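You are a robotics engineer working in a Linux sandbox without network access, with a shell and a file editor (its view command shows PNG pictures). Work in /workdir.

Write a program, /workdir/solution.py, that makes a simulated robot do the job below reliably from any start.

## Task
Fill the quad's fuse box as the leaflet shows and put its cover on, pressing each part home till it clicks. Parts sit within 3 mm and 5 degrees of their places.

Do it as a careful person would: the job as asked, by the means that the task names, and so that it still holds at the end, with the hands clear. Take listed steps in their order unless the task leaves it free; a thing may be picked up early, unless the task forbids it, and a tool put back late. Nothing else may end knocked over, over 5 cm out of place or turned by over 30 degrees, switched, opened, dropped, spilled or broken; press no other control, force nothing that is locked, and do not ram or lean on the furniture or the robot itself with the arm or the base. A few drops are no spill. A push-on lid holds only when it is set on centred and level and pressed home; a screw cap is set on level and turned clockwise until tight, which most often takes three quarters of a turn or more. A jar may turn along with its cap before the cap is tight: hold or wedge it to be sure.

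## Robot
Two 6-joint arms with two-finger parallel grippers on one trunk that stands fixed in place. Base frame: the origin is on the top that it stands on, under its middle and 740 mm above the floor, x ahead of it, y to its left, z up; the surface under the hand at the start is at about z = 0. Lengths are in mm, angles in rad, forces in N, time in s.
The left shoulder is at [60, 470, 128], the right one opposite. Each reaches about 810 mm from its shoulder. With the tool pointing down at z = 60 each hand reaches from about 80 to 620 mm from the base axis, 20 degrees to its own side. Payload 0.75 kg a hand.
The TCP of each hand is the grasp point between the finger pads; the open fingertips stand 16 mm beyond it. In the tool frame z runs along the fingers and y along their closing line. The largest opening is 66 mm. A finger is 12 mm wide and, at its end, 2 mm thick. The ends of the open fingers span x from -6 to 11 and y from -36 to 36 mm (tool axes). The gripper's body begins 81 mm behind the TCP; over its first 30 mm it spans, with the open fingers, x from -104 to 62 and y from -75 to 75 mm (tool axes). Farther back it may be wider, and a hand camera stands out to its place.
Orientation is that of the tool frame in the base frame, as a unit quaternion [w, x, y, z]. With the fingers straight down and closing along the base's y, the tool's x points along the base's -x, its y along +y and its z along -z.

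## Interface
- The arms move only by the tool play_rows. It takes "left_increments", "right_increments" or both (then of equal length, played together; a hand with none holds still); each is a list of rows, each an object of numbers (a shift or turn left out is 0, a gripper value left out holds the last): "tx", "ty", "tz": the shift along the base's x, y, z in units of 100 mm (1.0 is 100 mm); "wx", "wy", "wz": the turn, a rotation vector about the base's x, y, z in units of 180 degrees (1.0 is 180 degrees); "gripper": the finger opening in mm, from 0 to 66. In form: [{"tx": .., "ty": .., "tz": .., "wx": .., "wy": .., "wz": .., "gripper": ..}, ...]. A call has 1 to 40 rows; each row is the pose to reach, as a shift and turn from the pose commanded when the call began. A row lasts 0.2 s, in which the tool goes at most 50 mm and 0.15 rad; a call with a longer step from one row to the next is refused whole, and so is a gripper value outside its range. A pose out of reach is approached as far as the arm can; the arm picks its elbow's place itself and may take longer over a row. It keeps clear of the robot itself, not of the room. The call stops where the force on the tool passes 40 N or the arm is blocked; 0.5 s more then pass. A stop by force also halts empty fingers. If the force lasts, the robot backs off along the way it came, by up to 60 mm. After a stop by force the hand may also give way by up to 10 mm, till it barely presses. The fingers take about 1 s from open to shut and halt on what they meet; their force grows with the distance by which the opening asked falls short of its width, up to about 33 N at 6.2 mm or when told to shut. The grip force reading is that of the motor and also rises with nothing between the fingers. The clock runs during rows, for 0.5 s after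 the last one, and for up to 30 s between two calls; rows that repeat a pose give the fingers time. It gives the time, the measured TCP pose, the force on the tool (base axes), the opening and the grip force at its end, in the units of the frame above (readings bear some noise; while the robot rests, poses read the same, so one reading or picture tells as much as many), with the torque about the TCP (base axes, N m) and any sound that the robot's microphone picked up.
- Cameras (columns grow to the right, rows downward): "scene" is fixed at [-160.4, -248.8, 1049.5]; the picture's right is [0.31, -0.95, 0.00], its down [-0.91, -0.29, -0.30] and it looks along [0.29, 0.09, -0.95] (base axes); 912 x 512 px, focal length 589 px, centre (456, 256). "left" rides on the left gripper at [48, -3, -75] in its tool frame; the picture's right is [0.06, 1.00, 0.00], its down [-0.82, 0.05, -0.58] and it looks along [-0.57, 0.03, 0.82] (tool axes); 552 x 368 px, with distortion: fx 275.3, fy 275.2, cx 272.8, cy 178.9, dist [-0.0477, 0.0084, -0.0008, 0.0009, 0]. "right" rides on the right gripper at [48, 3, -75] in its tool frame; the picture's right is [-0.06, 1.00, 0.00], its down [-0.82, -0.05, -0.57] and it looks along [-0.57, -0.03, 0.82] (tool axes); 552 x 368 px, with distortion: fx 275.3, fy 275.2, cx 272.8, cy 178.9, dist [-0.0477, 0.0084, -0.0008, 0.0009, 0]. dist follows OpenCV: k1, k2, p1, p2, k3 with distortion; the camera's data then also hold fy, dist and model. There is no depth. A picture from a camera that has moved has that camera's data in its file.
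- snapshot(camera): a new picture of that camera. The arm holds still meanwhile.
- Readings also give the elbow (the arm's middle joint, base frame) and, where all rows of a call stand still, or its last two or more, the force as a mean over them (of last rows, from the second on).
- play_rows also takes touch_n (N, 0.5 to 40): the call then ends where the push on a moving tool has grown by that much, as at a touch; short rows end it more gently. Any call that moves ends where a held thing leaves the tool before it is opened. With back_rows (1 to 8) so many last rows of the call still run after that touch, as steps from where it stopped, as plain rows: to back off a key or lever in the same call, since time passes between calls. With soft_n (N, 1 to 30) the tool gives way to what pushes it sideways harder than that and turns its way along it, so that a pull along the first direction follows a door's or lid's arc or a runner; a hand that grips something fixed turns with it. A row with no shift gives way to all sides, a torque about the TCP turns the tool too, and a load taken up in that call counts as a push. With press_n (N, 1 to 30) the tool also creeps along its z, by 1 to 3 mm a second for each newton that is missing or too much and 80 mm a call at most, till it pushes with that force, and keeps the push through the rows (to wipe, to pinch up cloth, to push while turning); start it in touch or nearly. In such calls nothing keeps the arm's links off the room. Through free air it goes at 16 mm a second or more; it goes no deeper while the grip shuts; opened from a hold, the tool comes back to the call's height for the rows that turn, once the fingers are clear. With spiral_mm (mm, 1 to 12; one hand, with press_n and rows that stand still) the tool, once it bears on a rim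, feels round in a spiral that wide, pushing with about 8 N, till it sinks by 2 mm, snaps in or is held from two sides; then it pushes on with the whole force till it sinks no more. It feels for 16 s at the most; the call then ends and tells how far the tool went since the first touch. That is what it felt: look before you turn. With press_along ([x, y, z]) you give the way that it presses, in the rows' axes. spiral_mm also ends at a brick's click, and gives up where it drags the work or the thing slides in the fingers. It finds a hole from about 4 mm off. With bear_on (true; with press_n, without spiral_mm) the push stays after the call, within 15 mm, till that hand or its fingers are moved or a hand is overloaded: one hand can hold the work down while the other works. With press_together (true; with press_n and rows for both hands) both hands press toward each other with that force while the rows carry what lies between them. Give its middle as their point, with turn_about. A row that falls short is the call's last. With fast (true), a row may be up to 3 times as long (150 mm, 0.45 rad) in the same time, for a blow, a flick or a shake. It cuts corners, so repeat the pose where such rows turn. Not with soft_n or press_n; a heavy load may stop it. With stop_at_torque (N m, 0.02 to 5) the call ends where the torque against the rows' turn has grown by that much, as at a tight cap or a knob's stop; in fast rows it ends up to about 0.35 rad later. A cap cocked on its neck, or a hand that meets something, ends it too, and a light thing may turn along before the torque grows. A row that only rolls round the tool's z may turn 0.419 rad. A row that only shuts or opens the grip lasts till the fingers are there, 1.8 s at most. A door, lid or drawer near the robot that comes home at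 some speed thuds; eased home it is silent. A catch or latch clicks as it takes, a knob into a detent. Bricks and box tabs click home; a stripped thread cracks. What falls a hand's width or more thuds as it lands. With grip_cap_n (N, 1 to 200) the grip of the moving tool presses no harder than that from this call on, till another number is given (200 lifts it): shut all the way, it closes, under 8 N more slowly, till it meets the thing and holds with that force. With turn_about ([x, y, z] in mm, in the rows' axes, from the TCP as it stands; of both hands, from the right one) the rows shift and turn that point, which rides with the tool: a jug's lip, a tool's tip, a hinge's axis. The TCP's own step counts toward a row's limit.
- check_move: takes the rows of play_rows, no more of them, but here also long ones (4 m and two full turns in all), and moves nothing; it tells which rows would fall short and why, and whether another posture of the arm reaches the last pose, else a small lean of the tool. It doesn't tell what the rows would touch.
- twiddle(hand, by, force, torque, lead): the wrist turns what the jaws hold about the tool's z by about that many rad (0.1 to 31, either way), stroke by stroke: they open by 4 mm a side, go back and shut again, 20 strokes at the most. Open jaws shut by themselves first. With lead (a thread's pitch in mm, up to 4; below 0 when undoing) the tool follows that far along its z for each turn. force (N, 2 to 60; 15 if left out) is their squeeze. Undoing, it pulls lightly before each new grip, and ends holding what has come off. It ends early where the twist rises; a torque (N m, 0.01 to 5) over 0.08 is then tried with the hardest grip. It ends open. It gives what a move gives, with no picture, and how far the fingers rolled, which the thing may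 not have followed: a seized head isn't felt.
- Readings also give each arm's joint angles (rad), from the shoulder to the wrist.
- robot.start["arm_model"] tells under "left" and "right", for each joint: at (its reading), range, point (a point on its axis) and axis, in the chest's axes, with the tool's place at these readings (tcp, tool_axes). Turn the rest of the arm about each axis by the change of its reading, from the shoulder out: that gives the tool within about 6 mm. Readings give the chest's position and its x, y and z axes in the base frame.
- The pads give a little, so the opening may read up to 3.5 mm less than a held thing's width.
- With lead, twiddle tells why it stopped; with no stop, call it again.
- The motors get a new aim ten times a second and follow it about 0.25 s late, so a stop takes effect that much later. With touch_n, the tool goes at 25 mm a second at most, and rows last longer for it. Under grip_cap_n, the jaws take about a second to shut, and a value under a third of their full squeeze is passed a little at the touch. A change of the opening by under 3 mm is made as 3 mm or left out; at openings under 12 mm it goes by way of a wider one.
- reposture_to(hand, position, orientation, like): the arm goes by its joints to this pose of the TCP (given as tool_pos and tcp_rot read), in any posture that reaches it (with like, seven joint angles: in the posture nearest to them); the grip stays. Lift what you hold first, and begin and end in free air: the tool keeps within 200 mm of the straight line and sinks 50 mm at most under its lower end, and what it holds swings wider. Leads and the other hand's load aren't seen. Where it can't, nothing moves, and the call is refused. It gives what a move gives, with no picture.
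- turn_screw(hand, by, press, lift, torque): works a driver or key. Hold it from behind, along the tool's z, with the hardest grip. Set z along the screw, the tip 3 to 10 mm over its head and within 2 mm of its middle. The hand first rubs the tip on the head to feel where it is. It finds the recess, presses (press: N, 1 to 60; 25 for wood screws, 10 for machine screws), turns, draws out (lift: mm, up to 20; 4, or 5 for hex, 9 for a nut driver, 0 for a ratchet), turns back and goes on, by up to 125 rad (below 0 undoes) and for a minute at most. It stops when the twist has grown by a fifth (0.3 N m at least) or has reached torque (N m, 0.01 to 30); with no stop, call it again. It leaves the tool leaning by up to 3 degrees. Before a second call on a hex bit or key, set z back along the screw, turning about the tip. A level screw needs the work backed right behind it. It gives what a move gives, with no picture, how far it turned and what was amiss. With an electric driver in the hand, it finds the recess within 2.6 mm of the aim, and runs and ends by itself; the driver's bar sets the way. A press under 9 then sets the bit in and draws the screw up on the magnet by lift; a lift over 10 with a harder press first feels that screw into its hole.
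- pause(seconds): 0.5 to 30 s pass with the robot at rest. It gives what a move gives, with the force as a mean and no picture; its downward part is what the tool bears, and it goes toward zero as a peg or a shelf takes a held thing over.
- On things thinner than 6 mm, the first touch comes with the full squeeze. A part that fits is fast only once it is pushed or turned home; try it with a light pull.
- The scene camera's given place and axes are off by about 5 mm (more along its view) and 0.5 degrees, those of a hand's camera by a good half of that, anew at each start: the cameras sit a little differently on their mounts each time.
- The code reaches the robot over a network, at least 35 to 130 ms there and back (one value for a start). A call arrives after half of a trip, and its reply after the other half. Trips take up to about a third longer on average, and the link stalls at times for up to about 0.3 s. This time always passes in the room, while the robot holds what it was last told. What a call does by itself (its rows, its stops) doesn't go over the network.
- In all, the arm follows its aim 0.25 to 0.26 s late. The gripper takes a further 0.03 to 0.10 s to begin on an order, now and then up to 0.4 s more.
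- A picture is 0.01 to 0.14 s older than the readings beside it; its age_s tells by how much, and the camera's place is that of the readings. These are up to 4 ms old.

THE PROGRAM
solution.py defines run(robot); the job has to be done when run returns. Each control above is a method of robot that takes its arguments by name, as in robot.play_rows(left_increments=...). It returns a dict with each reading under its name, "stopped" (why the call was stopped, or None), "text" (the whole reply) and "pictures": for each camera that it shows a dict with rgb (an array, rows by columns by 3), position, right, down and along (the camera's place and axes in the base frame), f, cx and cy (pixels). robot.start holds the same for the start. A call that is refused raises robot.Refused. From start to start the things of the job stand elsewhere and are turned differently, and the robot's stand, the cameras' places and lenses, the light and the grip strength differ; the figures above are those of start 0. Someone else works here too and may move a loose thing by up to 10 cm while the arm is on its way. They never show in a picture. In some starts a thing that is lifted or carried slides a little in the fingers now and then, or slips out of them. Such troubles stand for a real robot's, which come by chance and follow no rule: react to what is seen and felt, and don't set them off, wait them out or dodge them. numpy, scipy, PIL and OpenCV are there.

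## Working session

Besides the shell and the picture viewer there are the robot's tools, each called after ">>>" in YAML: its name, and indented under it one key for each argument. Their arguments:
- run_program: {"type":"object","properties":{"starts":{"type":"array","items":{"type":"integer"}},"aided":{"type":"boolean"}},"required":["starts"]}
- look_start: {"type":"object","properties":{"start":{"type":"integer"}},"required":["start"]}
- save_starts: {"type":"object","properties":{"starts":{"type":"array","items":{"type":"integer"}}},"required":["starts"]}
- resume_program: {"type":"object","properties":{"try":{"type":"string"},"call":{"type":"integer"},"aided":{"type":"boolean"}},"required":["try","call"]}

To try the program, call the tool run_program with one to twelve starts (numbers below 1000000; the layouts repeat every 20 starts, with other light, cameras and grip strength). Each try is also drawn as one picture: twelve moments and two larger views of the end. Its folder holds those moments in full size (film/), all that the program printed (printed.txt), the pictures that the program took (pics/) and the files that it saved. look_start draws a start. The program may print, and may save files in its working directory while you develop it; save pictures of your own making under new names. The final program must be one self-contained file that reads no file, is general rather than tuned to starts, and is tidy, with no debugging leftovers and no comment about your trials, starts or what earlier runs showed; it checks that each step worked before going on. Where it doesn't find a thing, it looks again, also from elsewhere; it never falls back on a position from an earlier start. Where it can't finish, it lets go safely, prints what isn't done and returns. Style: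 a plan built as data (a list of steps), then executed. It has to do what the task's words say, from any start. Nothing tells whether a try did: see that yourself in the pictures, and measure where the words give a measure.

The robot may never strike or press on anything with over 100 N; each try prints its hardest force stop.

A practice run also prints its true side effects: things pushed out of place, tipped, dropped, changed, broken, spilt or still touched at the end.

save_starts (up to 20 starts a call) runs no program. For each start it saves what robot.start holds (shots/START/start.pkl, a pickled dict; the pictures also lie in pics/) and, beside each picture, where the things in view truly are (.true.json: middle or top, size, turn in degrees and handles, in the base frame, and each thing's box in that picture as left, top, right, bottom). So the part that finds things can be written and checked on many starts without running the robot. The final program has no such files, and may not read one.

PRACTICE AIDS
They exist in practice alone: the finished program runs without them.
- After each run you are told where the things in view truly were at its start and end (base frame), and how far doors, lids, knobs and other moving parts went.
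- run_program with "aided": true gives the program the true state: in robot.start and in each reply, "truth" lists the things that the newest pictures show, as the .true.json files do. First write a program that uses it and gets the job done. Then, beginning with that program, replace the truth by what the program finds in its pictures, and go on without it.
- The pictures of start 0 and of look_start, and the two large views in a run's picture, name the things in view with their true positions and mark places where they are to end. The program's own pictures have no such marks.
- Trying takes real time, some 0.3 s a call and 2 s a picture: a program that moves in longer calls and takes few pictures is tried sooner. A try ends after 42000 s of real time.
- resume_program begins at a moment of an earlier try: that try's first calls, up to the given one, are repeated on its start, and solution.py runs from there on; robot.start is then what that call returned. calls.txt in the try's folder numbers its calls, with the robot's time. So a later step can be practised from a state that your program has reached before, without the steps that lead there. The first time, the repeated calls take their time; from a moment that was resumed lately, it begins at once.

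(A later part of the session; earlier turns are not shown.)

```bash
cd /workdir && cat src/c_shapes.py src/d_arm.py
```

```text
# ---------------------------------------------------------------- the things' shapes

# The box's frame lies in the middle of its top, with the label row on its -x side.
COLOURS = ("red", "yellow", "blue", "orange", "green")
FUSE_WAYS = (71.0, 53.0, 35.0, 17.0, -1.0)
RELAY_WAYS = (-29.0, -63.0)
LEDGE, PLATE, BOX_HEIGHT, RACK_HEIGHT = 18.0, 30.0, 33.0, 19.0
RELAY_PINS = ((-7.95, 0, 4.6, 2.05), (0, 8.4, 4.6, 2.05), (0, -8.4, 4.6, 2.05), (8.55, 0, 2.05, 4.6))
SLOTS = np.array([(x, y, 5.4, 2.05) for y in FUSE_WAYS for x in (-8.5, 8.5)]
                 + [(x, y + dy, a, b) for y in RELAY_WAYS for x, dy, a, b in RELAY_PINS])
BOX = ([block(22, 84, (-LEDGE, 0), "foot"), block(24.8, 86.5, (-PLATE, -LEDGE), "top side")]
       + [block((-41.7, -28), (y - 8, y + 8), (-PLATE, 0.1 - PLATE), "foot") for y in FUSE_WAYS]
       + [block((-39.8, -29.9), (y - 15.5, y + 15.5), (-PLATE, 0.1 - PLATE), "foot") for y in RELAY_WAYS])

# A part's frame lies in the middle of its body's underside, so that it meets the way's when home.
FUSE = [block(14.55, 4.4, (18.9, 21.4), "foot side"), block(14.4, 3.35, (0, 18.9), "top")]
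BLADES = [block((x - 4, x + 4), 0.4, (-12.7, 0), "top") for x in (-8.5, 8.5)]
RELAY = [block(13.65, 13.65, (2.5, 24.8)), block(14, 14, (0, 2.5), "top side foot")]
FUSE_RACK, RACK_PLACES = block(24, 116, (-RACK_HEIGHT, 0), "foot side"), (-100, -60, -20, 20, 60, 100)
RELAY_RACK, RELAY_PLACES = block(24, 51, (-RACK_HEIGHT, 0), "foot side"), (-29, 29)

# The middle between the fingertips' ends, in the tool's frame.
TIP = shift(3.65, 0, 16.2)
DOWN = frame(np.diag([-1.0, 1.0, -1.0]))


def finger_outline(side, opening):
    """Tip corners and a far point on each long edge of a finger, in the frame of the tips."""
    points = np.array([(11.05, 14.7, -30.2), (4.95, 1.9, 0), (4.95, -0.1, 0), (-4.95, -0.1, 0), (-15.75, 2.9, -30.2)])
    points[:, 1] = side * (points[:, 1] + opening / 2)
    return points


def finger_mask(view, tips, opening, grow=3):
    mask = np.zeros((view.height, view.width), np.float32)
    for side in (-1, 1):
        outer, a, b, c, inner = finger_outline(side, opening)
        line = np.array([a + 1.6 * (outer - a), outer, (a + outer) / 2, a, b, c, inner, c + 1.8 * (inner - c)])
        pixels = view.project(tips, line)
        edge = 0 if side < 0 else view.width
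        corners = np.r_[pixels, [(pixels[-1, 0], view.height), (edge, view.height), (edge, pixels[0, 1])]]
        cv2.fillPoly(mask, [np.round(corners).astype(np.int32)], 1.0)
    return cv2.dilate(mask, np.ones((2 * grow + 1, 2 * grow + 1), np.uint8))


def grid_of(*axes):
    """All offsets on a grid; each axis is given as its reach and its step."""
    values = [np.arange(-int(reach / step), int(reach / step) + 1) * float(step) for reach, step in axes]
    return np.stack(np.meshgrid(*values, indexing="ij"), -1).reshape(-1, len(axes))


def find_fingers(view, guess, opening):
    """The frame of the fingertips as this camera sees it, and how well it fits."""
    lines, signs = [], []
    for side in (-1, 1):
        outer, a, b, c, inner = finger_outline(side, opening)
        for start, end, sign in ((b, c, 1), (a, outer, -1), (c, inner, 1)):
            lines.append(line_points(start, start + 0.9 * (end - start), 2.0, 1.2))
            signs += [sign * side] * len(lines[-1][0])
    edges = join(*lines)
    outward = 2 * edge_frames(view, guess, *edges)[2] * np.array(signs)[:, None]
    light = np.log(cv2.GaussianBlur(view.rgb.mean(2), (0, 0), 1.2) + 10)
    offsets = grid_of((11, 0.8), (8, 0.8), (13, 1))
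    pixels = view.project(guess, edges[0] + offsets[:, None])
    score = np.minimum(sample(light, pixels + outward) - sample(light, pixels - outward), 0.5).sum(1)
    pose = guess @ shift(*offsets[score.argmax()])
    for reach in (4, 2):
        marks = edge_marks(view, pose, edges, reach, floor=2.5)
        pose, misfit, _ = fit_pose(view, pose, marks, guess, [6, 6, 6, 0.003, 0.003, 0.003], reach / 3)
    return pose, support(marks, misfit, 0.7)


def slot_marks(view, pose, reach, blocks, mask):
    """Finds the brass rim of each free slot near the place where the box's pose puts it."""
    light = view.rgb[..., 0] * 0.7 + view.rgb[..., 1] * 0.3
    eye, found = inv(pose)[:3, 3], []

    def window(half):
        return np.stack(np.meshgrid(np.arange(-half[0], half[0] + 0.1, 0.5),
                                    np.arange(-half[1], half[1] + 0.1, 0.5)), -1)

    def patch(local, size, soft):
        return np.prod(special.erf((size - local) / soft) + special.erf((size + local) / soft), -1) / 4

    for x, y, a, b in SLOTS:
        corners = np.array([(x + i * (a + 0.8), y + j * (b + 0.8), 0) for i in (-1, 0, 1) for j in (-1, 1)])
        if hidden(eye, corners, blocks).any() or sample(mask, view.project(pose, corners)).max() > 0.5:
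            continue
        centre, along_x, along_y = view.project(pose, [(x, y, 0), (x + 1, y, 0), (x, y + 1, 0)])
        stretch = np.c_[along_x - centre, along_y - centre]
        half = np.ceil(np.abs(stretch) @ [a + 1.3, b + 1.3] + 1).astype(int)
        if not view.inside(np.array([centre - half, centre + half])).all() or abs(np.linalg.det(stretch)) < 0.3:
            continue
        back = np.linalg.inv(stretch)
        local, soft, size = window(half) @ back.T, 1.06 * np.linalg.norm(back, axis=1), np.array([a, b])
        template = (patch(local, size, soft) - 1.65 * patch(local, size - 1.05, soft)).astype(np.float32)
        score = cv2.matchTemplate(sample(light, centre + window(half + reach)), template, cv2.TM_CCOEFF_NORMED)
        i, j = np.add(np.unravel_index(score[1:-1, 1:-1].argmax(), np.subtract(score.shape, 2)), 1)
        if score[i, j] > 0.6:
            top = np.array([j + vertex(*score[i, j - 1:j + 2]), i + vertex(*score[i - 1:i + 2, j])])
            found.append((x, y, 0, *(centre + top / 2 - reach), 6 * score[i, j] ** 4))
    found = np.repeat(np.array(found).reshape(-1, 6), 2, 0)
    return found[:, :3], found[:, 3:5], np.tile(np.eye(2), (len(found) // 2, 1)), found[:, 5]


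def slide(view, pose, edges, offsets, mask, yaws=(0,)):
    """Tries the pose at all these offsets and turns, and keeps the one with most edge under its outline."""
    smooth = cv2.GaussianBlur(view.rgb, (0, 0), 1.4)
    dx, dy = cv2.Sobel(smooth, -1, 1, 0) / 8, cv2.Sobel(smooth, -1, 0, 1) / 8
    tensor = np.stack([(dx * dx).sum(2), (dx * dy).sum(2), (dy * dy).sum(2)], -1) * (1 - mask[..., None])
    best = (-np.inf, pose)
    for yaw in yaws:
        turned = turn("z", yaw)
        normal = edge_frames(view, pose @ turned, *edges)[2]
        across = np.c_[normal[:, 0] ** 2, 2 * normal[:, 0] * normal[:, 1], normal[:, 1] ** 2]
        for part in np.array_split(offsets, 1 + len(offsets) * len(normal) // 400000):
            values = sample(tensor, view.project(pose, place(turned, edges[0]) + part[:, None]), cv2.BORDER_CONSTANT)
            steep = np.sqrt(np.maximum(2 * (values * across).sum(-1) - values[..., 0] - values[..., 2], 0))
            score = np.minimum(steep, 8).sum(1)
            if score.max() > best[0]:
                best = (score.max(), pose @ shift(*part[score.argmax()]) @ turned)
    return best[1]


def track(view, pose, blocks, mask, spread, reaches=(5, 3, 2), step=2.5, slots=False, prior=None):
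    """Fits a shape to a picture, from a pose that is a few pixels off. Gives its support and spread too."""
    prior = pose if prior is None else prior
    for reach in reaches:
        marks = edge_marks(view, pose, block_edges(view, pose, blocks, step), reach, mask=mask)
        if slots:
            marks = join(marks, slot_marks(view, pose, reach, blocks, mask))
        pose, misfit, doubt = fit_pose(view, pose, marks, prior, spread, reach / 3)
    return pose, support(marks, misfit), doubt


def shade(view, pose, blocks, grow=2):
    """A mask of what these blocks cover."""
    mask = np.zeros((view.height, view.width), np.float32)
    for low, high, _ in blocks:
        pixels = view.project(pose, list(itertools.product(*zip(low, high))))
        cv2.fillConvexPoly(mask, cv2.convexHull(np.round(pixels).astype(np.int32)), 1.0)
    return cv2.dilate(mask, np.ones((2 * grow + 1, 2 * grow + 1), np.uint8))


# ---------------------------------------------------------------- the arms

class Hand:
    """One arm, steered in joint space so that the friction's dead band can be allowed for.

    All poses are in the frame of the readings; `tips` is where the hand's camera sees the
    fingertips in the tool's frame, so that fingers and things share the camera's errors.
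    """

    def __init__(self, robot, side):
        self.robot, self.side, self.reply = robot, side, robot.start
        model = robot.start["arm_model"][side]
        chest = frame(np.array(robot.start["chest axes"]).T, robot.start["chest position"])
        self.used = [i for i, axis in enumerate(model["axis"]) if np.linalg.norm(axis) > 0.5]
        axes = np.array(model["axis"])[self.used] @ chest[:3, :3].T
        self.axes = axes / np.linalg.norm(axes, axis=1, keepdims=True)
        self.pivots = place(chest, np.array(model["point"])[self.used])
        self.zero = np.array(model["at"])[self.used]
        self.rest = chest @ frame(Rotation.from_matrix(np.array(model["tool_axes"]).T).as_matrix(), model["tcp"])
        self.shoulder = self.pivots[1]
        self.tips = TIP
        self.lag = np.zeros(6)
        self.band_gain = np.ones(6)
        self.take(robot.start)

    def take(self, reply):
        self.reply = reply
        self.pose = reading_pose(reply, self.side)
        self.opening = reply[self.side + "_opening"]
        self.force = np.array(reply[self.side + "_force"], float)
        angles = np.array(reply[self.side + "_joint angles"])[self.used]
        self.joints = self.solve(self.pose, angles)

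    def chain(self, joints):
        """The tool's pose at these joint angles and its Jacobian."""
        pose, lines = np.eye(4), []
        turns = Rotation.from_rotvec(self.axes * (joints - self.zero)[:, None]).as_matrix()
        for axis, pivot, rot in zip(self.axes, self.pivots, turns):
            lines.append((pose[:3, :3] @ axis, place(pose, pivot)))
            pose = pose @ frame(rot, pivot - rot @ pivot)
        pose = pose @ self.rest
        axes, pivots = np.array(lines).transpose(1, 0, 2)
        return pose, np.c_[np.cross(axes, pose[:3, 3] - pivots), axes].T

    def solve(self, pose, joints):
        scale = np.array([1, 1, 1, 200, 200, 200])
        for _ in range(30):
            now, jacobian = self.chain(joints)
            error, jacobian = between(now, pose) * scale, jacobian * scale[:, None]
            if np.abs(error).max() < 0.005:
                break
            step = np.linalg.solve(jacobian.T @ jacobian + 4 * np.eye(6), jacobian.T @ error)
            joints = joints + step / max(1, np.abs(step).max() / 0.3)
        return joints

    def band(self, joints):
        """How far each joint stays behind its command."""
        wrist = place(self.chain(joints)[0], (0, 0, -150))
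        reach = np.linalg.norm((wrist - self.shoulder)[:2])
        return self.band_gain * np.array([3, 5 + 0.03 * reach, 7.5, 2.3, 4.5, 3.5]) / 1000

    def play(self, commands, grip=None, **options):
        """Plays joint commands as rows, and keeps count of how far each joint trails."""
        before, origin = self.joints, self.chain(self.joints + self.lag)[0]
        rows, last = [], np.zeros(6)
        for command in commands:
            goal = between(origin, self.chain(command)[0])
            count = int(max(np.linalg.norm((goal - last)[:3]) / 48, np.linalg.norm((goal - last)[3:]) / 0.14)) + 1
            for part in np.arange(1, count + 1) / count:
                values = (last + part * (goal - last)) / ([100] * 3 + [np.pi] * 3)
                rows.append(dict(zip(("tx", "ty", "tz", "wx", "wy", "wz"), values.tolist())))
            last = goal
        if grip is not None:
            rows[0]["gripper"] = float(grip)
        self.take(self.robot.play_rows(**{self.side + "_increments": rows}, **options))
        self.lag = commands[-1] - self.joints
        if self.reply["stopped"]:
            self.lag = np.zeros(6)
        return self.joints - before

    def follow(self, poses, grip=None, **options):
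        """Takes the tool through these poses, each joint led by its dead band."""
        joints, command, commands = self.joints, self.joints + self.lag, []
        for pose in poses:
            goal = self.solve(pose, joints)
            moving = np.abs(goal - joints) > 0.0004
            command = np.where(moving, goal + np.sign(goal - joints) * self.band(goal), command)
            joints = np.where(moving, goal, joints)
            commands.append(command)
        self.play(commands, grip, **options)
        band = self.band(self.joints)
        self.lag = np.clip(self.lag, -band, band)

    def move(self, goal, grip=None, pace=35.0, **options):
        """A straight move that eases in and out."""
        start, way = self.pose, between(self.pose, goal)
        count = min(30, int(np.ceil(1.5 * max(np.linalg.norm(way[:3]) / pace, np.linalg.norm(way[3:]) / 0.11))) + 1)
        parts = np.arange(1, count + 1) / count
        self.follow([advanced(start, way * part ** 2 * (3 - 2 * part)) for part in parts], grip, **options)

    def grip(self, opening, **options):
        self.play([self.joints + self.lag], opening, **options)

    def look(self):
        view = View(self.robot.snapshot(camera=self.side)["pictures"][self.side])
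        view.tool = inv(view.pose) @ self.pose
        view.mask = finger_mask(view, view.tool @ self.tips, self.opening)
        return view


def between(start, goal):
    """The shift and the turn, in the base's axes, that lead from one pose to another."""
    return np.r_[goal[:3, 3] - start[:3, 3], Rotation.from_matrix(goal[:3, :3] @ start[:3, :3].T).as_rotvec()]


def advanced(pose, way):
    return frame(Rotation.from_rotvec(way[3:]).as_matrix() @ pose[:3, :3], pose[:3, 3] + way[:3])
```

```bash
cd /workdir && cat dbg.py p3.py p4.py mont.py geo.py
```

```text
import pickle, os
np.set_printoptions(precision=2,suppress=True,linewidth=220)
class Rec:
    def __init__(s,robot): s.r=robot; s.start=robot.start; s.Refused=robot.Refused; s.log=[]
    def __getattr__(s,n):
        def f(**k):
            r=getattr(s.r,n)(**k); s.log.append((n,k,r)); return r
        return f
    def save(s): pickle.dump((s.start,s.log),open('log.pkl','wb'))
def draw(view,items,name,s=2):
    im=cv2.resize((255*(view.rgb/255.)**.75).astype(np.uint8),None,fx=s,fy=s,interpolation=cv2.INTER_CUBIC)
    for k,(pose,blocks) in enumerate(items):
        edges=block_edges(view,pose,blocks,2.5) if isinstance(blocks,list) else blocks
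        here,al,n,_=edge_frames(view,pose,*edges)
        for p,a in zip(here,al):
            if abs(p).max()<2000: cv2.line(im,tuple((((p-a*1.+.5)*s-.5)*16).astype(int).tolist()),tuple((((p+a*1.+.5)*s-.5)*16).astype(int).tolist()),[(0,255,255),(255,0,255),(255,255,255)][k%3],1,cv2.LINE_AA,4)
    if name: cv2.imwrite(name+'.png',im[...,::-1])
    return im
def pd(T):
    u=untwist(T); return np.r_[u[:3],np.degrees(u[3:])]
def settle(h,goal,tol=.4,n=6,tag=''):
    for i in range(n):
        h.move(goal); e=between(goal,h.pose); print('  settle',tag,e[:3],np.degrees(e[3:]),h.force,h.reply['stopped'])
        if np.linalg.norm(e[:2])<tol and abs(e[2])<1.2: break
def run(robot):
    robot=Rec(robot)
    try: job(robot)
    finally: robot.save()
def job(robot):
    t={t['name']:t['centre'] for t in robot.start['truth']}
    o=np.array(t['blue maxi fuse'])-[128,260,23]
    L,R=Hand(robot,'left'),Hand(robot,'right')
    v=L.look(); P,s=find_fingers(v,v.tool@TIP,L.opening); L.tips=inv(v.tool)@P; print('fingers',pd(L.tips),s)
    R.move(shift(250,-400,290)@DOWN)
    lean=15 if o[0]<50 else 32
    G=shift(0,0,8)@turn('x',-lean)@turn('z',-90)@DOWN
    rack=shift(*(o+[128,160,19])); box=shift(*(o+[128,-100,33])); left=list(RACK_PLACES); done=[]
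    for k,(y,way) in enumerate(((-20,71),(-60,53))):
        shape=[FUSE_RACK]+sum([moved(FUSE,[0,p,0]) for p in left],[])
        L.move(rack@shift(0,y,70)@G@inv(L.tips),44)
        for z in (45,20,0):
            settle(L,rack@shift(0,y,z)@G@inv(L.tips),1 if z else .5,tag='rack')
            v=L.look(); P=inv(v.pose)@rack
            if z==45: P=slide(v,P,block_edges(v,P,shape,4),grid_of((15,1.2),(15,1.2),(12,1.5)),v.mask)
            P,s,sd=track(v,P,shape,v.mask,[5,5,5,.05,.05,.05]); print('rack',pd(inv(rack)@v.pose@P),s,sd); rack=v.pose@P; draw(v,[(P,shape)],f'd{k}_rack{z}')
        L.grip(0); print(L.reply['text'] if k==0 else '',L.opening)
        v=L.look(); H=inv(v.pose)@rack@shift(0,y,0); H,s,sd=track(v,H,FUSE,v.mask,[2,2,2,.05,.05,.05]); held=inv(v.tool)@H; print('held',pd(G@inv(L.tips)@held),s,sd); draw(v,[(H,FUSE)],f'd{k}_held0')
        for z in (5,15,60):
            L.move(rack@shift(0,y,z)@inv(held),pace=15); print('lift',L.force,L.opening,L.reply['stopped'],pd(inv(rack)@L.pose@held))
        left.remove(y)
        L.move(box@shift(0,way,55)@inv(held))
        bshape=BOX+sum([moved(FUSE,[0,p,0]) for p in done],[])
        def see(tag,coarse=False):
            nonlocal box,held
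            v=L.look(); H,s,sd=track(v,v.tool@held,FUSE+BLADES,v.mask,[2,2,2,.05,.05,.05],step=2); held=inv(v.tool)@H; print(tag,'held',pd(G@inv(L.tips)@held),round(s,2),sd[:3],np.degrees(sd[3:]))
            m=np.maximum(v.mask,shade(v,H,FUSE+BLADES)); P=inv(v.pose)@box
            if coarse: P=slide(v,P,block_edges(v,P,bshape,5),grid_of((18,1.2),(18,1.2),(12,1.5)),m,(-3,0,3))
            P,s,sd=track(v,P,bshape,m,[5,5,5,.05,.05,.05],step=4,slots=True); print(tag,'box',pd(inv(box)@v.pose@P),round(s,2),sd[:3],np.degrees(sd[3:]),'PART',pd(shift(0,-way,0)@inv(P)@H)); box=v.pose@P
            draw(v,[(P,bshape),(H,FUSE+BLADES)],f'd{k}_{tag}')
        see('a',True)
        settle(L,box@shift(0,way,25)@inv(held),1); see('b')
        settle(L,box@shift(0,way,16)@inv(held),.3); see('c')
        start=L.pose
        for i in range(14):
            before=L.joints+L.lag
            if i<3: L.move(box@shift(0,way,12-4*i)@inv(held))
            else:
                c=L.chain(before)[0]; L.play([L.solve(advanced(c,np.r_[-3*box[:3,2],0,0,0]),before)]*3)
            print('push',i,pd(shift(0,-way,0)@inv(box)@L.pose@held),L.force,L.reply['left_torque'],(L.lag*1000).round(),L.reply['stopped'],[(a,b) for a,b in L.reply.items() if 'sound' in a or 'heard' in a])
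            if i%2==0: see(f'p{i:02d}')
            if L.force[2]>28 or L.reply['stopped']: break
        print(L.reply['text'])
        L.lag=L.lag; L.play([L.joints]*2); L.grip(40); 
        L.move(advanced(L.pose,np.r_[0,0,50,0,0,0])); L.look(); done.append(way)
def settle(h,goal,tol=.4,n=6,tag=''):
    for i in range(n):
        h.move(goal); e=between(goal,h.pose)
        if np.linalg.norm(e[:2])<tol and abs(e[2])<1.2: break
def run(robot):
    robot=Rec(robot)
    try: job(robot)
    finally: robot.save()
def job(robot):
    t={t['name']:t['centre'] for t in robot.start['truth']}
    o=np.array(t['blue maxi fuse'])-[128,260,23]
    L,R=Hand(robot,'left'),Hand(robot,'right')
    v=L.look(); P,s=find_fingers(v,v.tool@TIP,L.opening); L.tips=inv(v.tool)@P; print('fingers',pd(L.tips),s)
    R.move(shift(250,-400,290)@DOWN)
    lean=15 if o[0]<50 else 30
    G=shift(0,0,8)@turn('x',-lean)@turn('z',-90)@DOWN
    rack=shift(*(o+[128,160,19])); box=shift(*(o+[128,-100,33])); left=list(RACK_PLACES); done=[]
    for k,(y,way) in enumerate(((-20,17),)):
        shape=[FUSE_RACK]+sum([moved(FUSE,[0,p,0]) for p in left],[])
        L.move(rack@shift(0,y,70)@G@inv(L.tips),44)
        for z in (45,20,0):
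            settle(L,rack@shift(0,y,z)@G@inv(L.tips),1 if z else .5,tag='rack')
            v=L.look(); P=inv(v.pose)@rack
            if z==45: P=slide(v,P,block_edges(v,P,shape,4),grid_of((15,1.2),(15,1.2),(12,1.5)),v.mask)
            P,s,sd=track(v,P,shape,v.mask,[5,5,5,.05,.05,.05]); rack=v.pose@P
        L.grip(0)
        v=L.look(); H=inv(v.pose)@rack@shift(0,y,0); H,s,sd=track(v,H,FUSE,None,[2,2,2,.05,.01,.01]); held=inv(v.tool)@H; print('held',pd(G@inv(L.tips)@held),s,sd); draw(v,[(H,FUSE)],f'd{k}_held0')
        for z in (15,60):
            L.move(rack@shift(0,y,z)@inv(held),pace=15)
        L.move(box@shift(0,way,55)@inv(held))
        bshape=BOX
        def see(tag,coarse=False,blades=True):
            nonlocal box,held
            sh=FUSE+BLADES*blades
            v=L.look(); H,s,sd=track(v,v.tool@held,sh,None,[2,2,2,.05,.01,.01],step=2); held=inv(v.tool)@H
            m=np.maximum(v.mask,shade(v,H,FUSE+BLADES)); P=inv(v.pose)@box
            if coarse: P=slide(v,P,block_edges(v,P,bshape,5),grid_of((18,1.2),(18,1.2),(12,1.5)),m,(-3,0,3))
            P,s2,sd=track(v,P,bshape,m,[5,5,5,.05,.05,.05],step=4,slots=True); Q=shift(0,-way,0)@inv(P)@H
            print(tag,'held',pd(G@inv(L.tips)@held),round(s,2),round(s2,2),'PART',pd(Q),'tip',place(Q,(0,0,-12.7)),L.force); box=v.pose@P
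            draw(v,[(P,bshape),(H,sh)],f'd{k}_{tag}')
        see('a',True)
        settle(L,box@shift(0,way,25)@inv(held),1); see('b')
        for n,(dx,dy) in enumerate(((0,1.2),(0,-1.2),(0,2),(0,-2),(0,3),(0,-3),(1.2,0),(2,0),(-2,0),(3,0),(-3,0),(0,5))):
            print('--',dx,dy)
            settle(L,box@shift(dx,way+dy,19)@inv(held),1)
            settle(L,box@shift(dx,way+dy,15)@inv(held),.4,8); see(f'{n}_c')
            for i in range(5):
                c=L.joints+L.lag
                if i==0: L.move(box@shift(dx,way+dy,12)@inv(held))
                else: L.play([L.solve(advanced(L.chain(c)[0],np.r_[-2.5*box[:3,2],0,0,0]),c)]*3)
                Q=shift(0,-way,0)@inv(box)@L.pose@held; print('  ',place(Q,(0,0,-12.7)),L.force,L.reply.get('heard',''))
                if Q[2,3]<8: break
            see(f'{n}_p',blades=False)
            L.lag=np.clip(L.lag,-3*L.band(L.joints),3*L.band(L.joints)); L.move(advanced(L.pose,np.r_[0,0,14,0,0,0]))
        # stiffness: press on the top with the blades beside the slots
        settle(L,box@shift(0,way+9,15)@inv(held),.6,8); see('s')
    L.move(advanced(L.pose,np.r_[0,250,100,0,0,0]))
    v=R.look(); R.move(box@shift(0,-46,100)@turn('z',90)@DOWN,0); P,s=find_fingers(v,v.tool@TIP,66); R.tips=inv(v.tool)@P
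    R.move(box@shift(16,-46,15)@turn('z',90)@DOWN@inv(R.tips))
    R.play([R.solve(advanced(R.pose,np.r_[0,0,-50,0,0,0]),R.joints)],touch_n=6); print('touch',R.reply['stopped'],R.pose[:3,3],R.force)
    for i in range(14):
        c=R.joints+R.lag; R.play([R.solve(advanced(R.chain(c)[0],np.r_[0,0,-2.5,0,0,0]),c)]*3); print(R.pose[:3,3],R.reply['right_mean force'],R.reply['right_torque'],(R.lag*1000).round(),R.reply['stopped'])
        if R.force[2]>30: break
    R.move(advanced(R.pose,np.r_[0,0,60,0,0,0]))
import sys
from PIL import Image, ImageDraw
def mont(files,out,cols=3,scale=1.0,crop=None):
    ims=[]
    for f in files:
        im=Image.open(f).convert('RGB') if isinstance(f,str) else Image.fromarray(f)
        if crop: im=im.crop(crop)
        im=im.resize((int(im.width*scale),int(im.height*scale)),Image.LANCZOS)
        if isinstance(f,str): ImageDraw.Draw(im).text((3,3),f.split('/')[-1],fill=(255,255,0))
        ims.append(im)
    w=max(i.width for i in ims);h=max(i.height for i in ims)
    cols=min(cols,len(ims))
    W=Image.new('RGB',(w*cols,h*((len(ims)+cols-1)//cols)))
    for i,im in enumerate(ims): W.paste(im,((i%cols)*w,(i//cols)*h))
    W.save(out)
if __name__=='__main__':
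    mont(sys.argv[4:],sys.argv[1],int(sys.argv[2]),float(sys.argv[3]))
import numpy as np, pickle, cv2
from scipy.spatial.transform import Rotation as Rot
def camR(p):
    R=np.array([p['right'],p['down'],p['along']],float).T
    u,_,vt=np.linalg.svd(R); return u@vt
def proj(p,P,R=None,t=None):
    R=camR(p) if R is None else R; t=np.array(p['position']) if t is None else t
    c=(np.asarray(P,float)-t)@R
    x=c[...,0]/c[...,2]; y=c[...,1]/c[...,2]
    if 'dist' in p:
        k1,k2,p1,p2,k3=p['dist']; r2=x*x+y*y; k=1+k1*r2+k2*r2*r2+k3*r2**3
        x,y=x*k+2*p1*x*y+p2*(r2+2*x*x), y*k+p1*(r2+2*y*y)+2*p2*x*y
    return np.stack([p['f']*x+p['cx'],p.get('fy',p['f'])*y+p['cy']],-1)
def rect(p,x0,x1,y0,y1,z,s=4,R=None,t=None):
    xs=np.arange(x1,x0,-1/s); ys=np.arange(y1,y0,-1/s)
    X,Y=np.meshgrid(xs,ys,indexing='ij')
    uv=proj(p,np.stack([X,Y,X*0+z],-1),R,t).astype(np.float32)
    return cv2.remap(np.ascontiguousarray(p['rgb']),uv[...,0],uv[...,1],cv2.INTER_CUBIC)
def start(s): return pickle.load(open(f'/workdir/shots/{s}/start.pkl','rb'))
OFF={s:(0,0) for s in range(20)}; OFF[5]=(100,0)
for s in (11,12,14,16): OFF[s]=(150,-50)
```

```bash
cd /workdir && ls runs runs/004_start0 | head -80 && ls v | head -80 && cat shots/0/pics/000_scene.true.json | head -60
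```

```text
runs:
002_start0
003_start0
003_start12
004_start0
005_start12

runs/004_start0:
calls.txt
d0_a.png
d0_b.png
d0_c.png
d0_held0.png
d0_p00.png
d0_p02.png
d0_p04.png
d0_p06.png
d0_p08.png
d0_rack0.png
d0_rack20.png
d0_rack45.png
d1_a.png
d1_b.png
d1_c.png
d1_held0.png
d1_p00.png
d1_p02.png
d1_p04.png
d1_p06.png
d1_p08.png
d1_p10.png
d1_rack0.png
d1_rack20.png
d1_rack45.png
film
film.png
log.pkl
pics
printed.txt
solution.py
a.png
all0.png
all1.png
all2.png
all3.png
all4.png
b.png
{"time_s": 0.0, "things": [{"name": "yellow maxi fuse", "centre": [128.0, 100.0, 23.0], "size": [9.0, 29.0, 34.0], "yaw": -90.0, "tilt": 0, "foot_top_z": [6.0, 41.0], "box": [318, 221, 330, 240]}, {"name": "green maxi fuse", "centre": [128.0, 220.0, 23.0], "size": [9.0, 29.0, 34.0], "yaw": -90.0, "tilt": 0, "foot_top_z": [6.0, 41.0], "box": [257, 203, 270, 222]}, {"name": "orange maxi fuse", "centre": [128.0, 60.0, 23.0], "size": [9.0, 29.0, 34.0], "yaw": -90.0, "tilt": 0, "foot_top_z": [6.0, 41.0], "box": [339, 227, 350, 246]}, {"name": "red maxi fuse", "centre": [128.0, 140.0, 23.0], "size": [9.0, 29.0, 34.0], "yaw": -90.0, "tilt": 0, "foot_top_z": [6.0, 41.0], "box": [298, 215, 310, 233]}, {"name": "blue maxi fuse", "centre": [128.0, 260.0, 23.0], "size": [9.0, 29.0, 34.0], "yaw": -90.0, "tilt": 0, "foot_top_z": [6.0, 41.0], "box": [237, 197, 251, 216]}, {"name": "cube relay", "centre": [103.0, -281.0, 26.0], "size": [28.0, 28.0, 36.0], "yaw": -90.0, "tilt": 0, "foot_top_z": [8.0, 44.0], "box": [510, 292, 531, 314]}, {"name": "cube relay", "centre": [103.0, -339.0, 26.0], "size": [28.0, 28.0, 36.0], "yaw": -90.0, "tilt": 0, "foot_top_z": [8.0, 44.0], "box": [542, 302, 563, 324]}, {"name": "clear fuse cover", "centre": [194.0, -312.0, 23.0], "size": [174.0, 50.0, 46.0], "yaw": -105.0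, "tilt": 0, "foot_top_z": [0.0, 47.0], "box": [501, 225, 601, 302]}, {"name": "fuse box leaflet", "centre": [396.0, -359.0, 133.0], "size": [420.0, 193.0, 265.0], "yaw": -79.0, "tilt": 0, "foot_top_z": [0.0, 265.0], "box": [486, 59, 740, 231]}, {"name": "white maxi fuse", "centre": [128.0, 180.0, 23.0], "size": [9.0, 29.0, 34.0], "yaw": -90.0, "tilt": 0, "foot_top_z": [6.0, 41.0], "box": [277, 209, 290, 227]}, {"name": "flashlight", "centre": [438.0, 485.0, 22.0], "size": [167.0, 44.0, 44.0], "yaw": -35.0, "tilt": 0, "foot_top_z": [0.0, 44.0], "handles": [[419.0, 498.0, 18.0]], "box": [169, 19, 246, 75]}]}
```

View /workdir/start0/pics/000_scene.png

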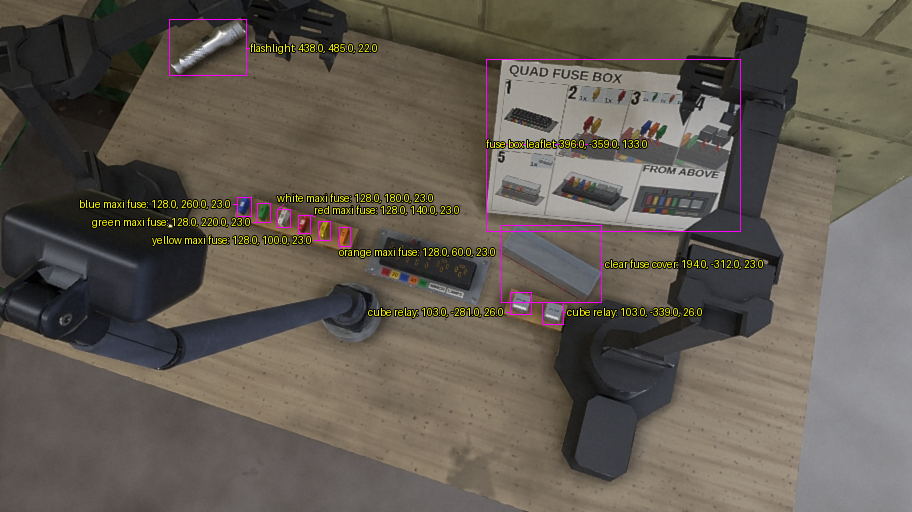

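```bash
cd /workdir && python3 mont.py v/a.png 3 0.55 runs/004_start0/d1_rack45.png runs/004_start0/d1_held0.png runs/004_start0/d1_a.png runs/004_start0/d1_c.png runs/004_start0/d1_p04.png runs/004_start0/d1_p10.png runs/005_start12/d0_a.png runs/005_start12/d0_0_c.png runs/005_start12/d0_9_p.png; ls runs/003_start0 runs/003_start0/pics runs/003_start12/pics runs/002_start0/pics | head -150
```

```text
runs/002_start0/pics:
000_left.json
000_left.png
000_right.json
000_right.png
000_scene.json
000_scene.png
002_left.json
002_left.png
005_left.json
005_left.png
009_left.json
009_left.png
012_left.json
012_left.png
015_left.json
015_left.png
019_left.json
019_left.png
022_left.json
022_left.png
026_left.json
026_left.png
029_left.json
029_left.png
033_left.json
033_left.png
036_left.json
036_left.png
042_right.json
042_right.png
046_right.json
046_right.png
049_right.json
049_right.png
053_right.json
053_right.png
056_right.json
056_right.png
059_right.json
059_right.png

runs/003_start0:
calls.txt
film
film.png
log.pkl
pics
printed.txt
solution.py

runs/003_start0/pics:
000_left.json
000_left.png
000_right.json
000_right.png
000_scene.json
000_scene.png
021_left.json
021_left.png
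025_left.json
025_left.png
027_left.json
027_left.png
030_left.json
030_left.png
035_left.json
035_left.png
037_left.json
037_left.png
040_left.json
040_left.png
044_left.json
044_left.png
047_left.json
047_left.png
050_left.json
050_left.png
054_left.json
054_left.png
057_left.json
057_left.png
061_left.json
061_left.png
064_left.json
064_left.png
067_left.json
067_left.png
071_left.json
071_left.png
074_left.json
074_left.png
078_left.json
078_left.png
081_left.json
081_left.png
084_left.json
084_left.png
088_left.json
088_left.png
091_left.json
091_left.png
095_left.json
095_left.png
098_left.json
098_left.png
101_left.json
101_left.png
105_left.json
105_left.png
108_left.json
108_left.png
112_left.json
112_left.png
115_left.json
115_left.png
118_left.json
118_left.png
122_left.json
122_left.png
125_left.json
125_left.png
129_left.json
129_left.png
132_left.json
132_left.png
135_left.json
135_left.png
139_left.json
139_left.png
142_left.json
142_left.png
146_left.json
146_left.png
149_left.json
149_left.png
152_left.json
152_left.png
156_left.json
156_left.png
159_left.json
159_left.png
162_left.json
162_left.png
164_left.json
164_left.png
167_left.json
167_left.png
169_left.json
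169_left.png
```

View /workdir/v/a.png

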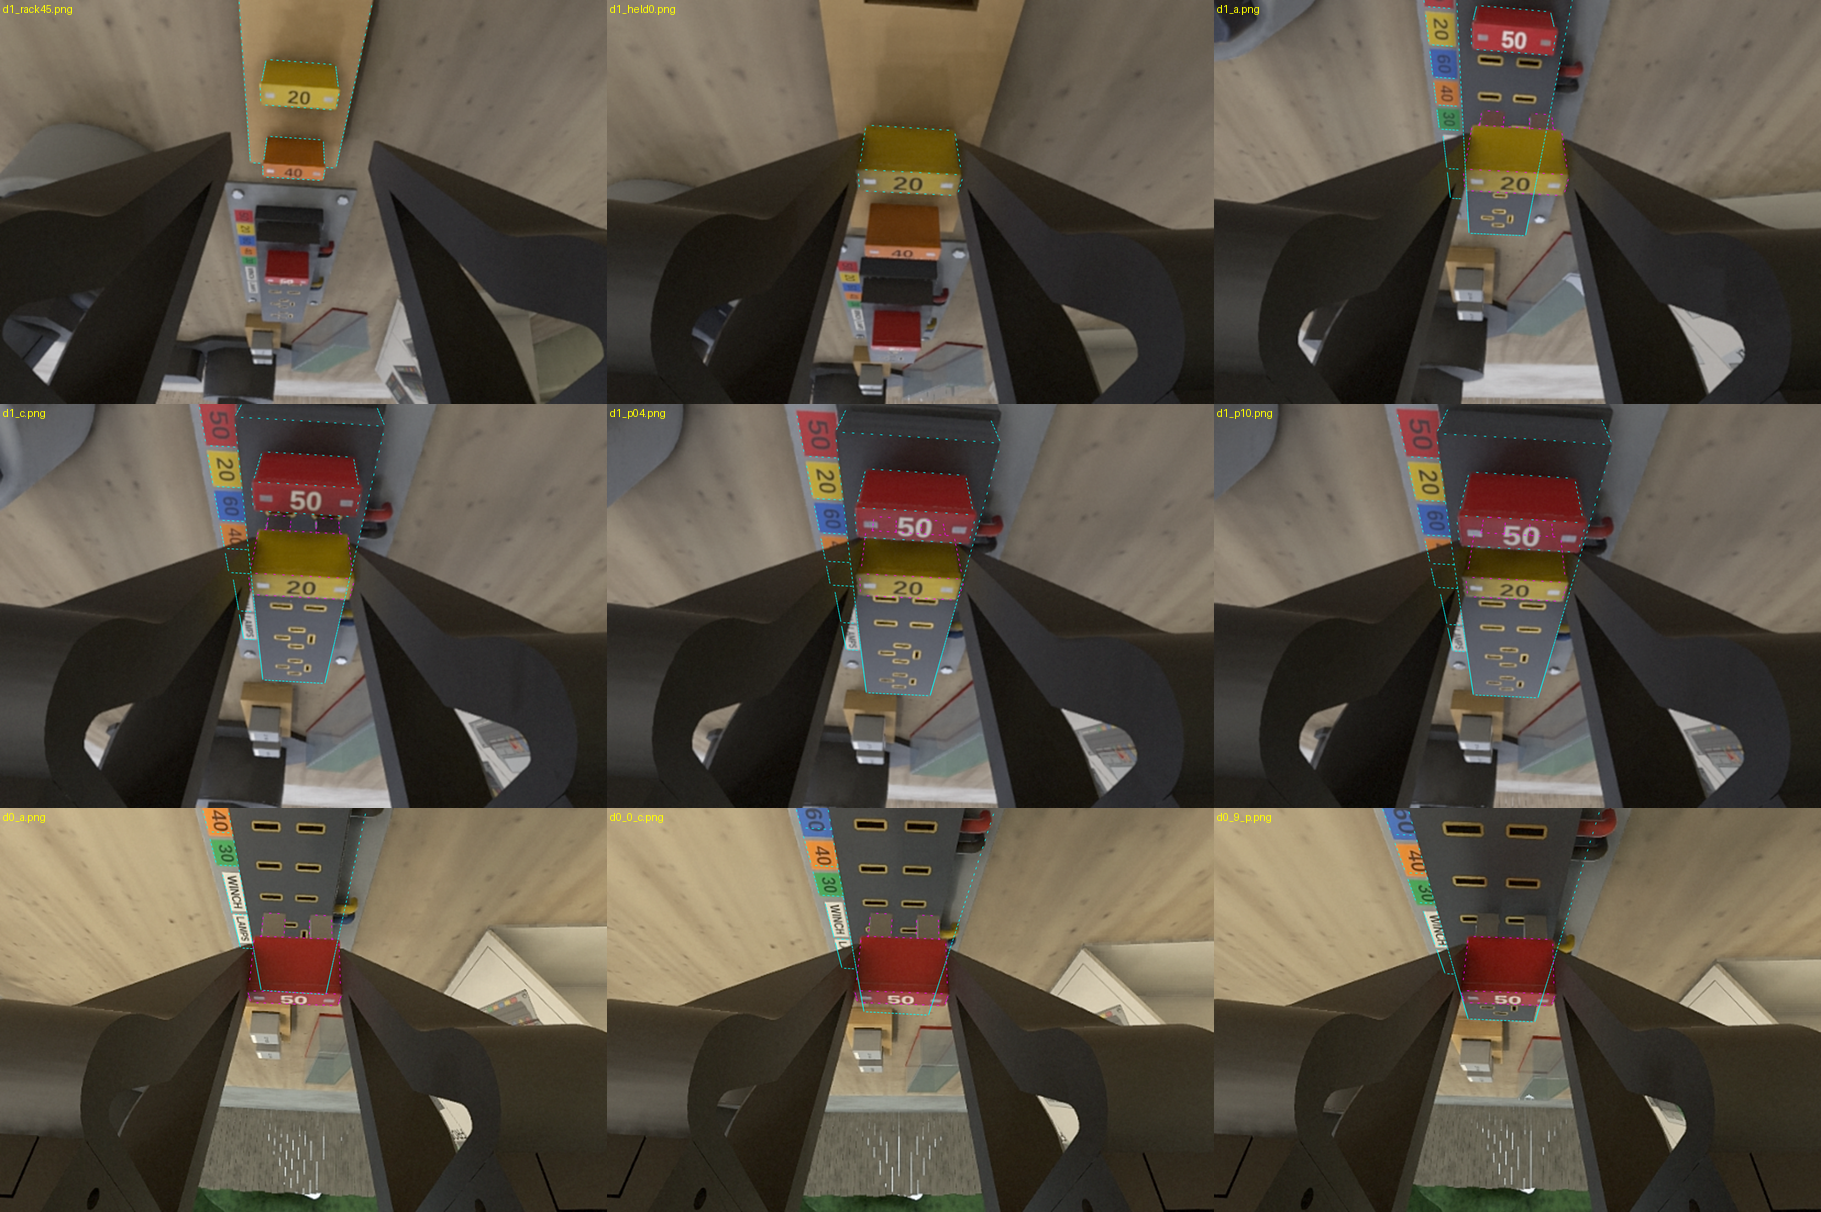

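```bash
cd /workdir && head -c 5000 runs/005_start12/printed.txt; ls runs/005_start12; python3 mont.py v/a.png 2 0.8 runs/005_start12/d0_a.png runs/005_start12/d0_b.png runs/005_start12/d0_0_p.png runs/005_start12/d0_9_p.png
```

```text
fingers [ 1.04 -2.04 16.84  0.14 -0.06 -0.17] 1.0
held [ 0.77 -0.73  0.39 -0.58  0.24  0.57] 0.9056603773584906 [0.07 0.18 0.13 0.01 0.   0.01]
a held [ 1.09 -1.23  0.26  0.85  0.21  0.83] 0.95 0.87 PART [ 2.68 -5.94 31.38  1.79  2.29 -0.57] tip [ 2.18 -5.54 18.7 ] [-2.1  6.2 -0.8]
b held [ 0.99 -1.1  -0.09  0.84  0.28  0.76] 0.89 0.55 PART [-0.59 -2.14 19.93 -2.25 -0.02 -0.79] tip [-0.59 -2.64  7.24] [ 2.4 -6.2 -0.2]
-- 0 1.2
0_c held [ 0.84 -1.17  0.03  0.58  0.26  0.93] 0.91 0.74 PART [ 0.52  1.52 16.07  0.07  0.55  1.46] tip [0.4  1.53 3.37] [ 1.9 -7.2 -0.6]
   [-0.62  2.21 -0.48] [ 0.  -1.1  1.9] 
   [-0.36  2.53 -2.71] [-0.3 -1.3  1.4] 
   [-0.75  2.04 -5.58] [-0.3  0.1  2.3] 
0_p held [ 1.29 -1.12  0.16  0.26 -0.13  1.12] 0.95 0.7 PART [-0.43  2.37  7.5  -1.36 -0.38  0.4 ] tip [-0.35  2.07 -5.19] [-0.3  0.1  2.3]
-- 0 -1.2
1_c held [ 1.13 -1.    0.04  0.49  0.1   1.15] 0.92 0.73 PART [-0.23 -0.16 16.54  0.82  0.08 -0.28] tip [-0.25  0.02  3.84] [ 2.3 -6.3  0.8]
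   [-0.14 -0.27 -3.45] [ 2.8 -7.  -0.9] 
   [ 0.17 -0.46 -4.13] [ 3.3 -6.   0. ] 
   [ 0.24 -0.78 -4.6 ] [ 2.5 -5.6  0.4] 
   [-0.48  0.04 -7.61] [ 2.3 -6.1 -0.9] 
1_p held [ 1.17 -1.35 -0.25  0.43 -0.14  1.36] 0.98 0.66 PART [ 0.03  0.72  5.49 -0.6  -0.54  0.59] tip [ 0.15  0.59 -7.21] [ 2.3 -6.1 -0.9]
-- 0 2
2_c held [ 1.26 -1.41  0.2   0.71  0.02  1.31] 0.91 0.74 PART [ 0.43 -0.08 18.45  0.42 -0.09 -0.23] tip [0.45 0.02 5.75] [ 2.2 -4.1 -1.3]
   [-0.19  1.38 -0.33] [ 3.3 -7.6 -0.1] 
   [ 0.77  1.06 -0.93] [ 3.3 -5.7 -0.2] 
   [ 0.74  1.77 -3.26] [ 3.  -5.8 -1. ] 
   [ 1.01  1.75 -3.77] [ 2.4 -5.9 -0.5] 
   [ 1.22  1.48 -4.46] [ 2.  -5.2  0.4] 
2_p held [ 1.07 -0.97  0.06  0.   -0.34  1.52] 0.97 0.66 PART [ 0.91  2.33  8.04 -2.08 -0.85  0.67] tip [ 1.1   1.87 -4.65] [ 2.  -5.2  0.4]
-- 0 -2
3_c held [ 0.72 -1.21  0.14  0.68  0.12  1.39] 0.93 0.75 PART [ 0.56 -2.17 15.39  1.21  0.17 -0.72] tip [ 0.52 -1.91  2.69] [ 2.3 -7.4 -0.4]
   [ 0.05 -1.19 -0.3 ] [ 3.1 -6.4 -0.3] 
   [-0.77 -1.81 -1.72] [ 2.3 -6.2 -0.1] 
   [-2.23 -2.35 -3.6 ] [ 2.8 -6.7 -0.9] 
   [-2.71 -2.22 -5.88] [ 3.1 -6.   0.5] 
3_p held [ 1.11 -1.24 -0.    0.2  -0.23  1.45] 0.97 0.71 PART [-1.66 -1.22  6.16 -1.64  0.25  0.79] tip [-1.71 -1.58 -6.54] [ 3.1 -6.   0.5]
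-- 0 3
4_c held [ 0.92 -1.01  0.52  0.6   0.09  1.28] 0.94 0.73 PART [-0.4   2.96 16.92  1.75  0.24 -0.91] tip [-0.45  3.35  4.22] [ 0.4 -0.3 -1.5]
   [ 0.6   2.61 -0.06] [ 2.2 -6.8  0.8] 
   [0.96 2.47 0.03] [ 3.  -6.9 -0.4] 
   [ 1.42  2.13 -0.65] [ 2.1 -7.   0.6] 
   [ 0.69  2.64 -3.14] [ 3.4 -5.9  0.7] 
   [ 1.    2.85 -5.15] [ 2.1 -6.2 -0.4] 
4_p held [ 1.08 -1.38  0.07  0.38 -0.27  1.48] 0.9 0.75 PART [ 1.1   2.31  6.9  -1.84 -0.86  0.81] tip [ 1.29  1.9  -5.79] [ 2.1 -6.2 -0.4]
-- 0 -3
5_c held [ 0.86 -0.77  0.11  0.57  0.03  1.31] 0.94 0.71 PART [-0.33 -0.49 14.09  1.76  0.38 -0.83] tip [-0.41 -0.1   1.4 ] [-2.   2.4 -0.4]
   [-0.46 -2.98  1.1 ] [ 3.4 -6.9  0. ] 
   [-0.51 -3.72  0.17] [ 3.3 -6.   0.1] 
   [-0.8  -3.28 -1.53] [ 2.4 -5.4 -0.4] 
   [-1.22 -3.29 -3.1 ] [ 3.5 -6.8  0.3] 
   [-1.36 -3.22 -5.09] [ 2.  -6.4 -0.8] 
5_p held [ 1.2  -1.51  0.02  0.23 -0.23  1.46] 0.97 0.67 PART [-0.66 -3.1   7.19 -1.35 -0.05  0.67] tip [-0.64 -3.4  -5.51] [ 2.  -6.4 -0.8]
-- 1.2 0
6_c held [ 1.04 -0.99 -0.12  0.38  0.03  1.02] 0.92 0.7 PART [-0.42  2.46 13.31  0.36  0.48 -0.55] tip [-0.52  2.54  0.61] [ 0.6 -1.3  1.8]
   [ 2.   -0.07  0.68] [0.3 0.4 1. ] 
   [ 2.1  -0.77 -1.49] [0.4 0.4 1. ] 
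   [ 2.45 -1.63 -3.66] [ 1.5 -0.2  1.4] 
   [ 2.13 -1.65 -6.25] [ 1.1 -1.7  1.7] 
6_p held [ 1.12 -1.24 -0.08  0.21 -0.02  1.2 ] 0.97 0.71 PART [ 2.36 -1.69  6.98 -0.23 -0.7   0.36] tip [ 2.52 -1.74 -5.72] [ 1.1 -1.7  1.7]
-- 2 0
7_c held [ 0.73 -1.03 -0.03  0.59  0.23  1.19] 0.92 0.76 PART [ 2.28  0.71 17.02  1.3   0.09 -0.48] tip [2.26 1.   4.33] [ 1.6 -3.3 -0.2]
   [ 2.3  -0.73 -0.17] [ 3.1 -6.3 -1.3] 
   [ 2.09 -0.74 -1.83] [ 3.1 -6.9 -0.2] 
   [ 2.42 -0.91 -2.12] [ 4.1 -6.2  0.2] 
   [ 2.55  0.24 -5.58] [ 1.8 -5.7 -0.3] 
7_p held [ 0.78 -1.25  0.35  0.36 -0.1   1.3 ] 0.97 0.88 PART [ 3.56  1.16  9.49 -1.23 -0.75  0.83] tip [ 3.73  0.88 -3.2 ] [ 1.8 -5.7 -0.3]
-- -2 0
8_c held [ 0.69 -0.99  0.19  0.78  0.19  1.06] 0.91 0.73 PART [-1.85  0.95 15.42  0.16  0.19 -0.7 ] tip [-1.9   0.98  2.72] [ 1.  -0.9  1.3]
   [-2.11  1.31 -4.51] [-0.3  0.4  0.5] 
   [-1.65  0.56 -4.46] [ 1.7 -1.5  1.8] 
   [-1.59  0.12 -6.74] [0.1 0.2 5.6] 
8_p held [ 1.02 -1.43  0.14  0.29 -0.12  1.22] 0.95 0.82 PART [-0.33  1.1   7.56 -0.05 -0.34  0.79] tip [-0.25  1.09 -5.14] [0.1 0.2 5.6]
-- 3 0
9_c held [ 0.74 -1.16  0.45  0.41  0.02  1.3 ] 0.93 0.68 PART [ 2.39  1.13 15.9   0.42 -0.42 -0.24] tip [2.48 1.22 3.2 ] [ 2.7 -6.1 -0.2]
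   [ 2.02  1.46 -2.25] [ 0.6 -0.1  1.4] 
   [ 2.42  1.25 -4.15] [-0.3 -0.1  0.5] 
   [ 2.66 -0.31 -4.25] [ 0.9 -1.6  8.7] 
   [ 2.95 -1.01 -4.2 ] [ 0.3 -1.5  9.2] 
   [ 3.05 -1.63 -4.15] [ 1.3 -2.8 11.2] 
9_p held [ 0.88 -1.27  0.    0.33 -0.19  1.54] 0.97 0.77 PART [ 3.25 -2.51  6.66 -1.83  0.07  1.  ] tip [ 3.24 -2.92 -6.04] [ 1calls.txt
d0_0_c.png
d0_0_p.png
d0_10_c.png
d0_10_p.png
d0_11_c.png
d0_11_p.png
d0_1_c.png
d0_1_p.png
d0_2_c.png
d0_2_p.png
d0_3_c.png
d0_3_p.png
d0_4_c.png
d0_4_p.png
d0_5_c.png
d0_5_p.png
d0_6_c.png
d0_6_p.png
d0_7_c.png
d0_7_p.png
d0_8_c.png
d0_8_p.png
d0_9_c.png
d0_9_p.png
d0_a.png
d0_b.png
d0_held0.png
d0_s.png
film
film.png
log.pkl
pics
printed.txt
solution.py
```

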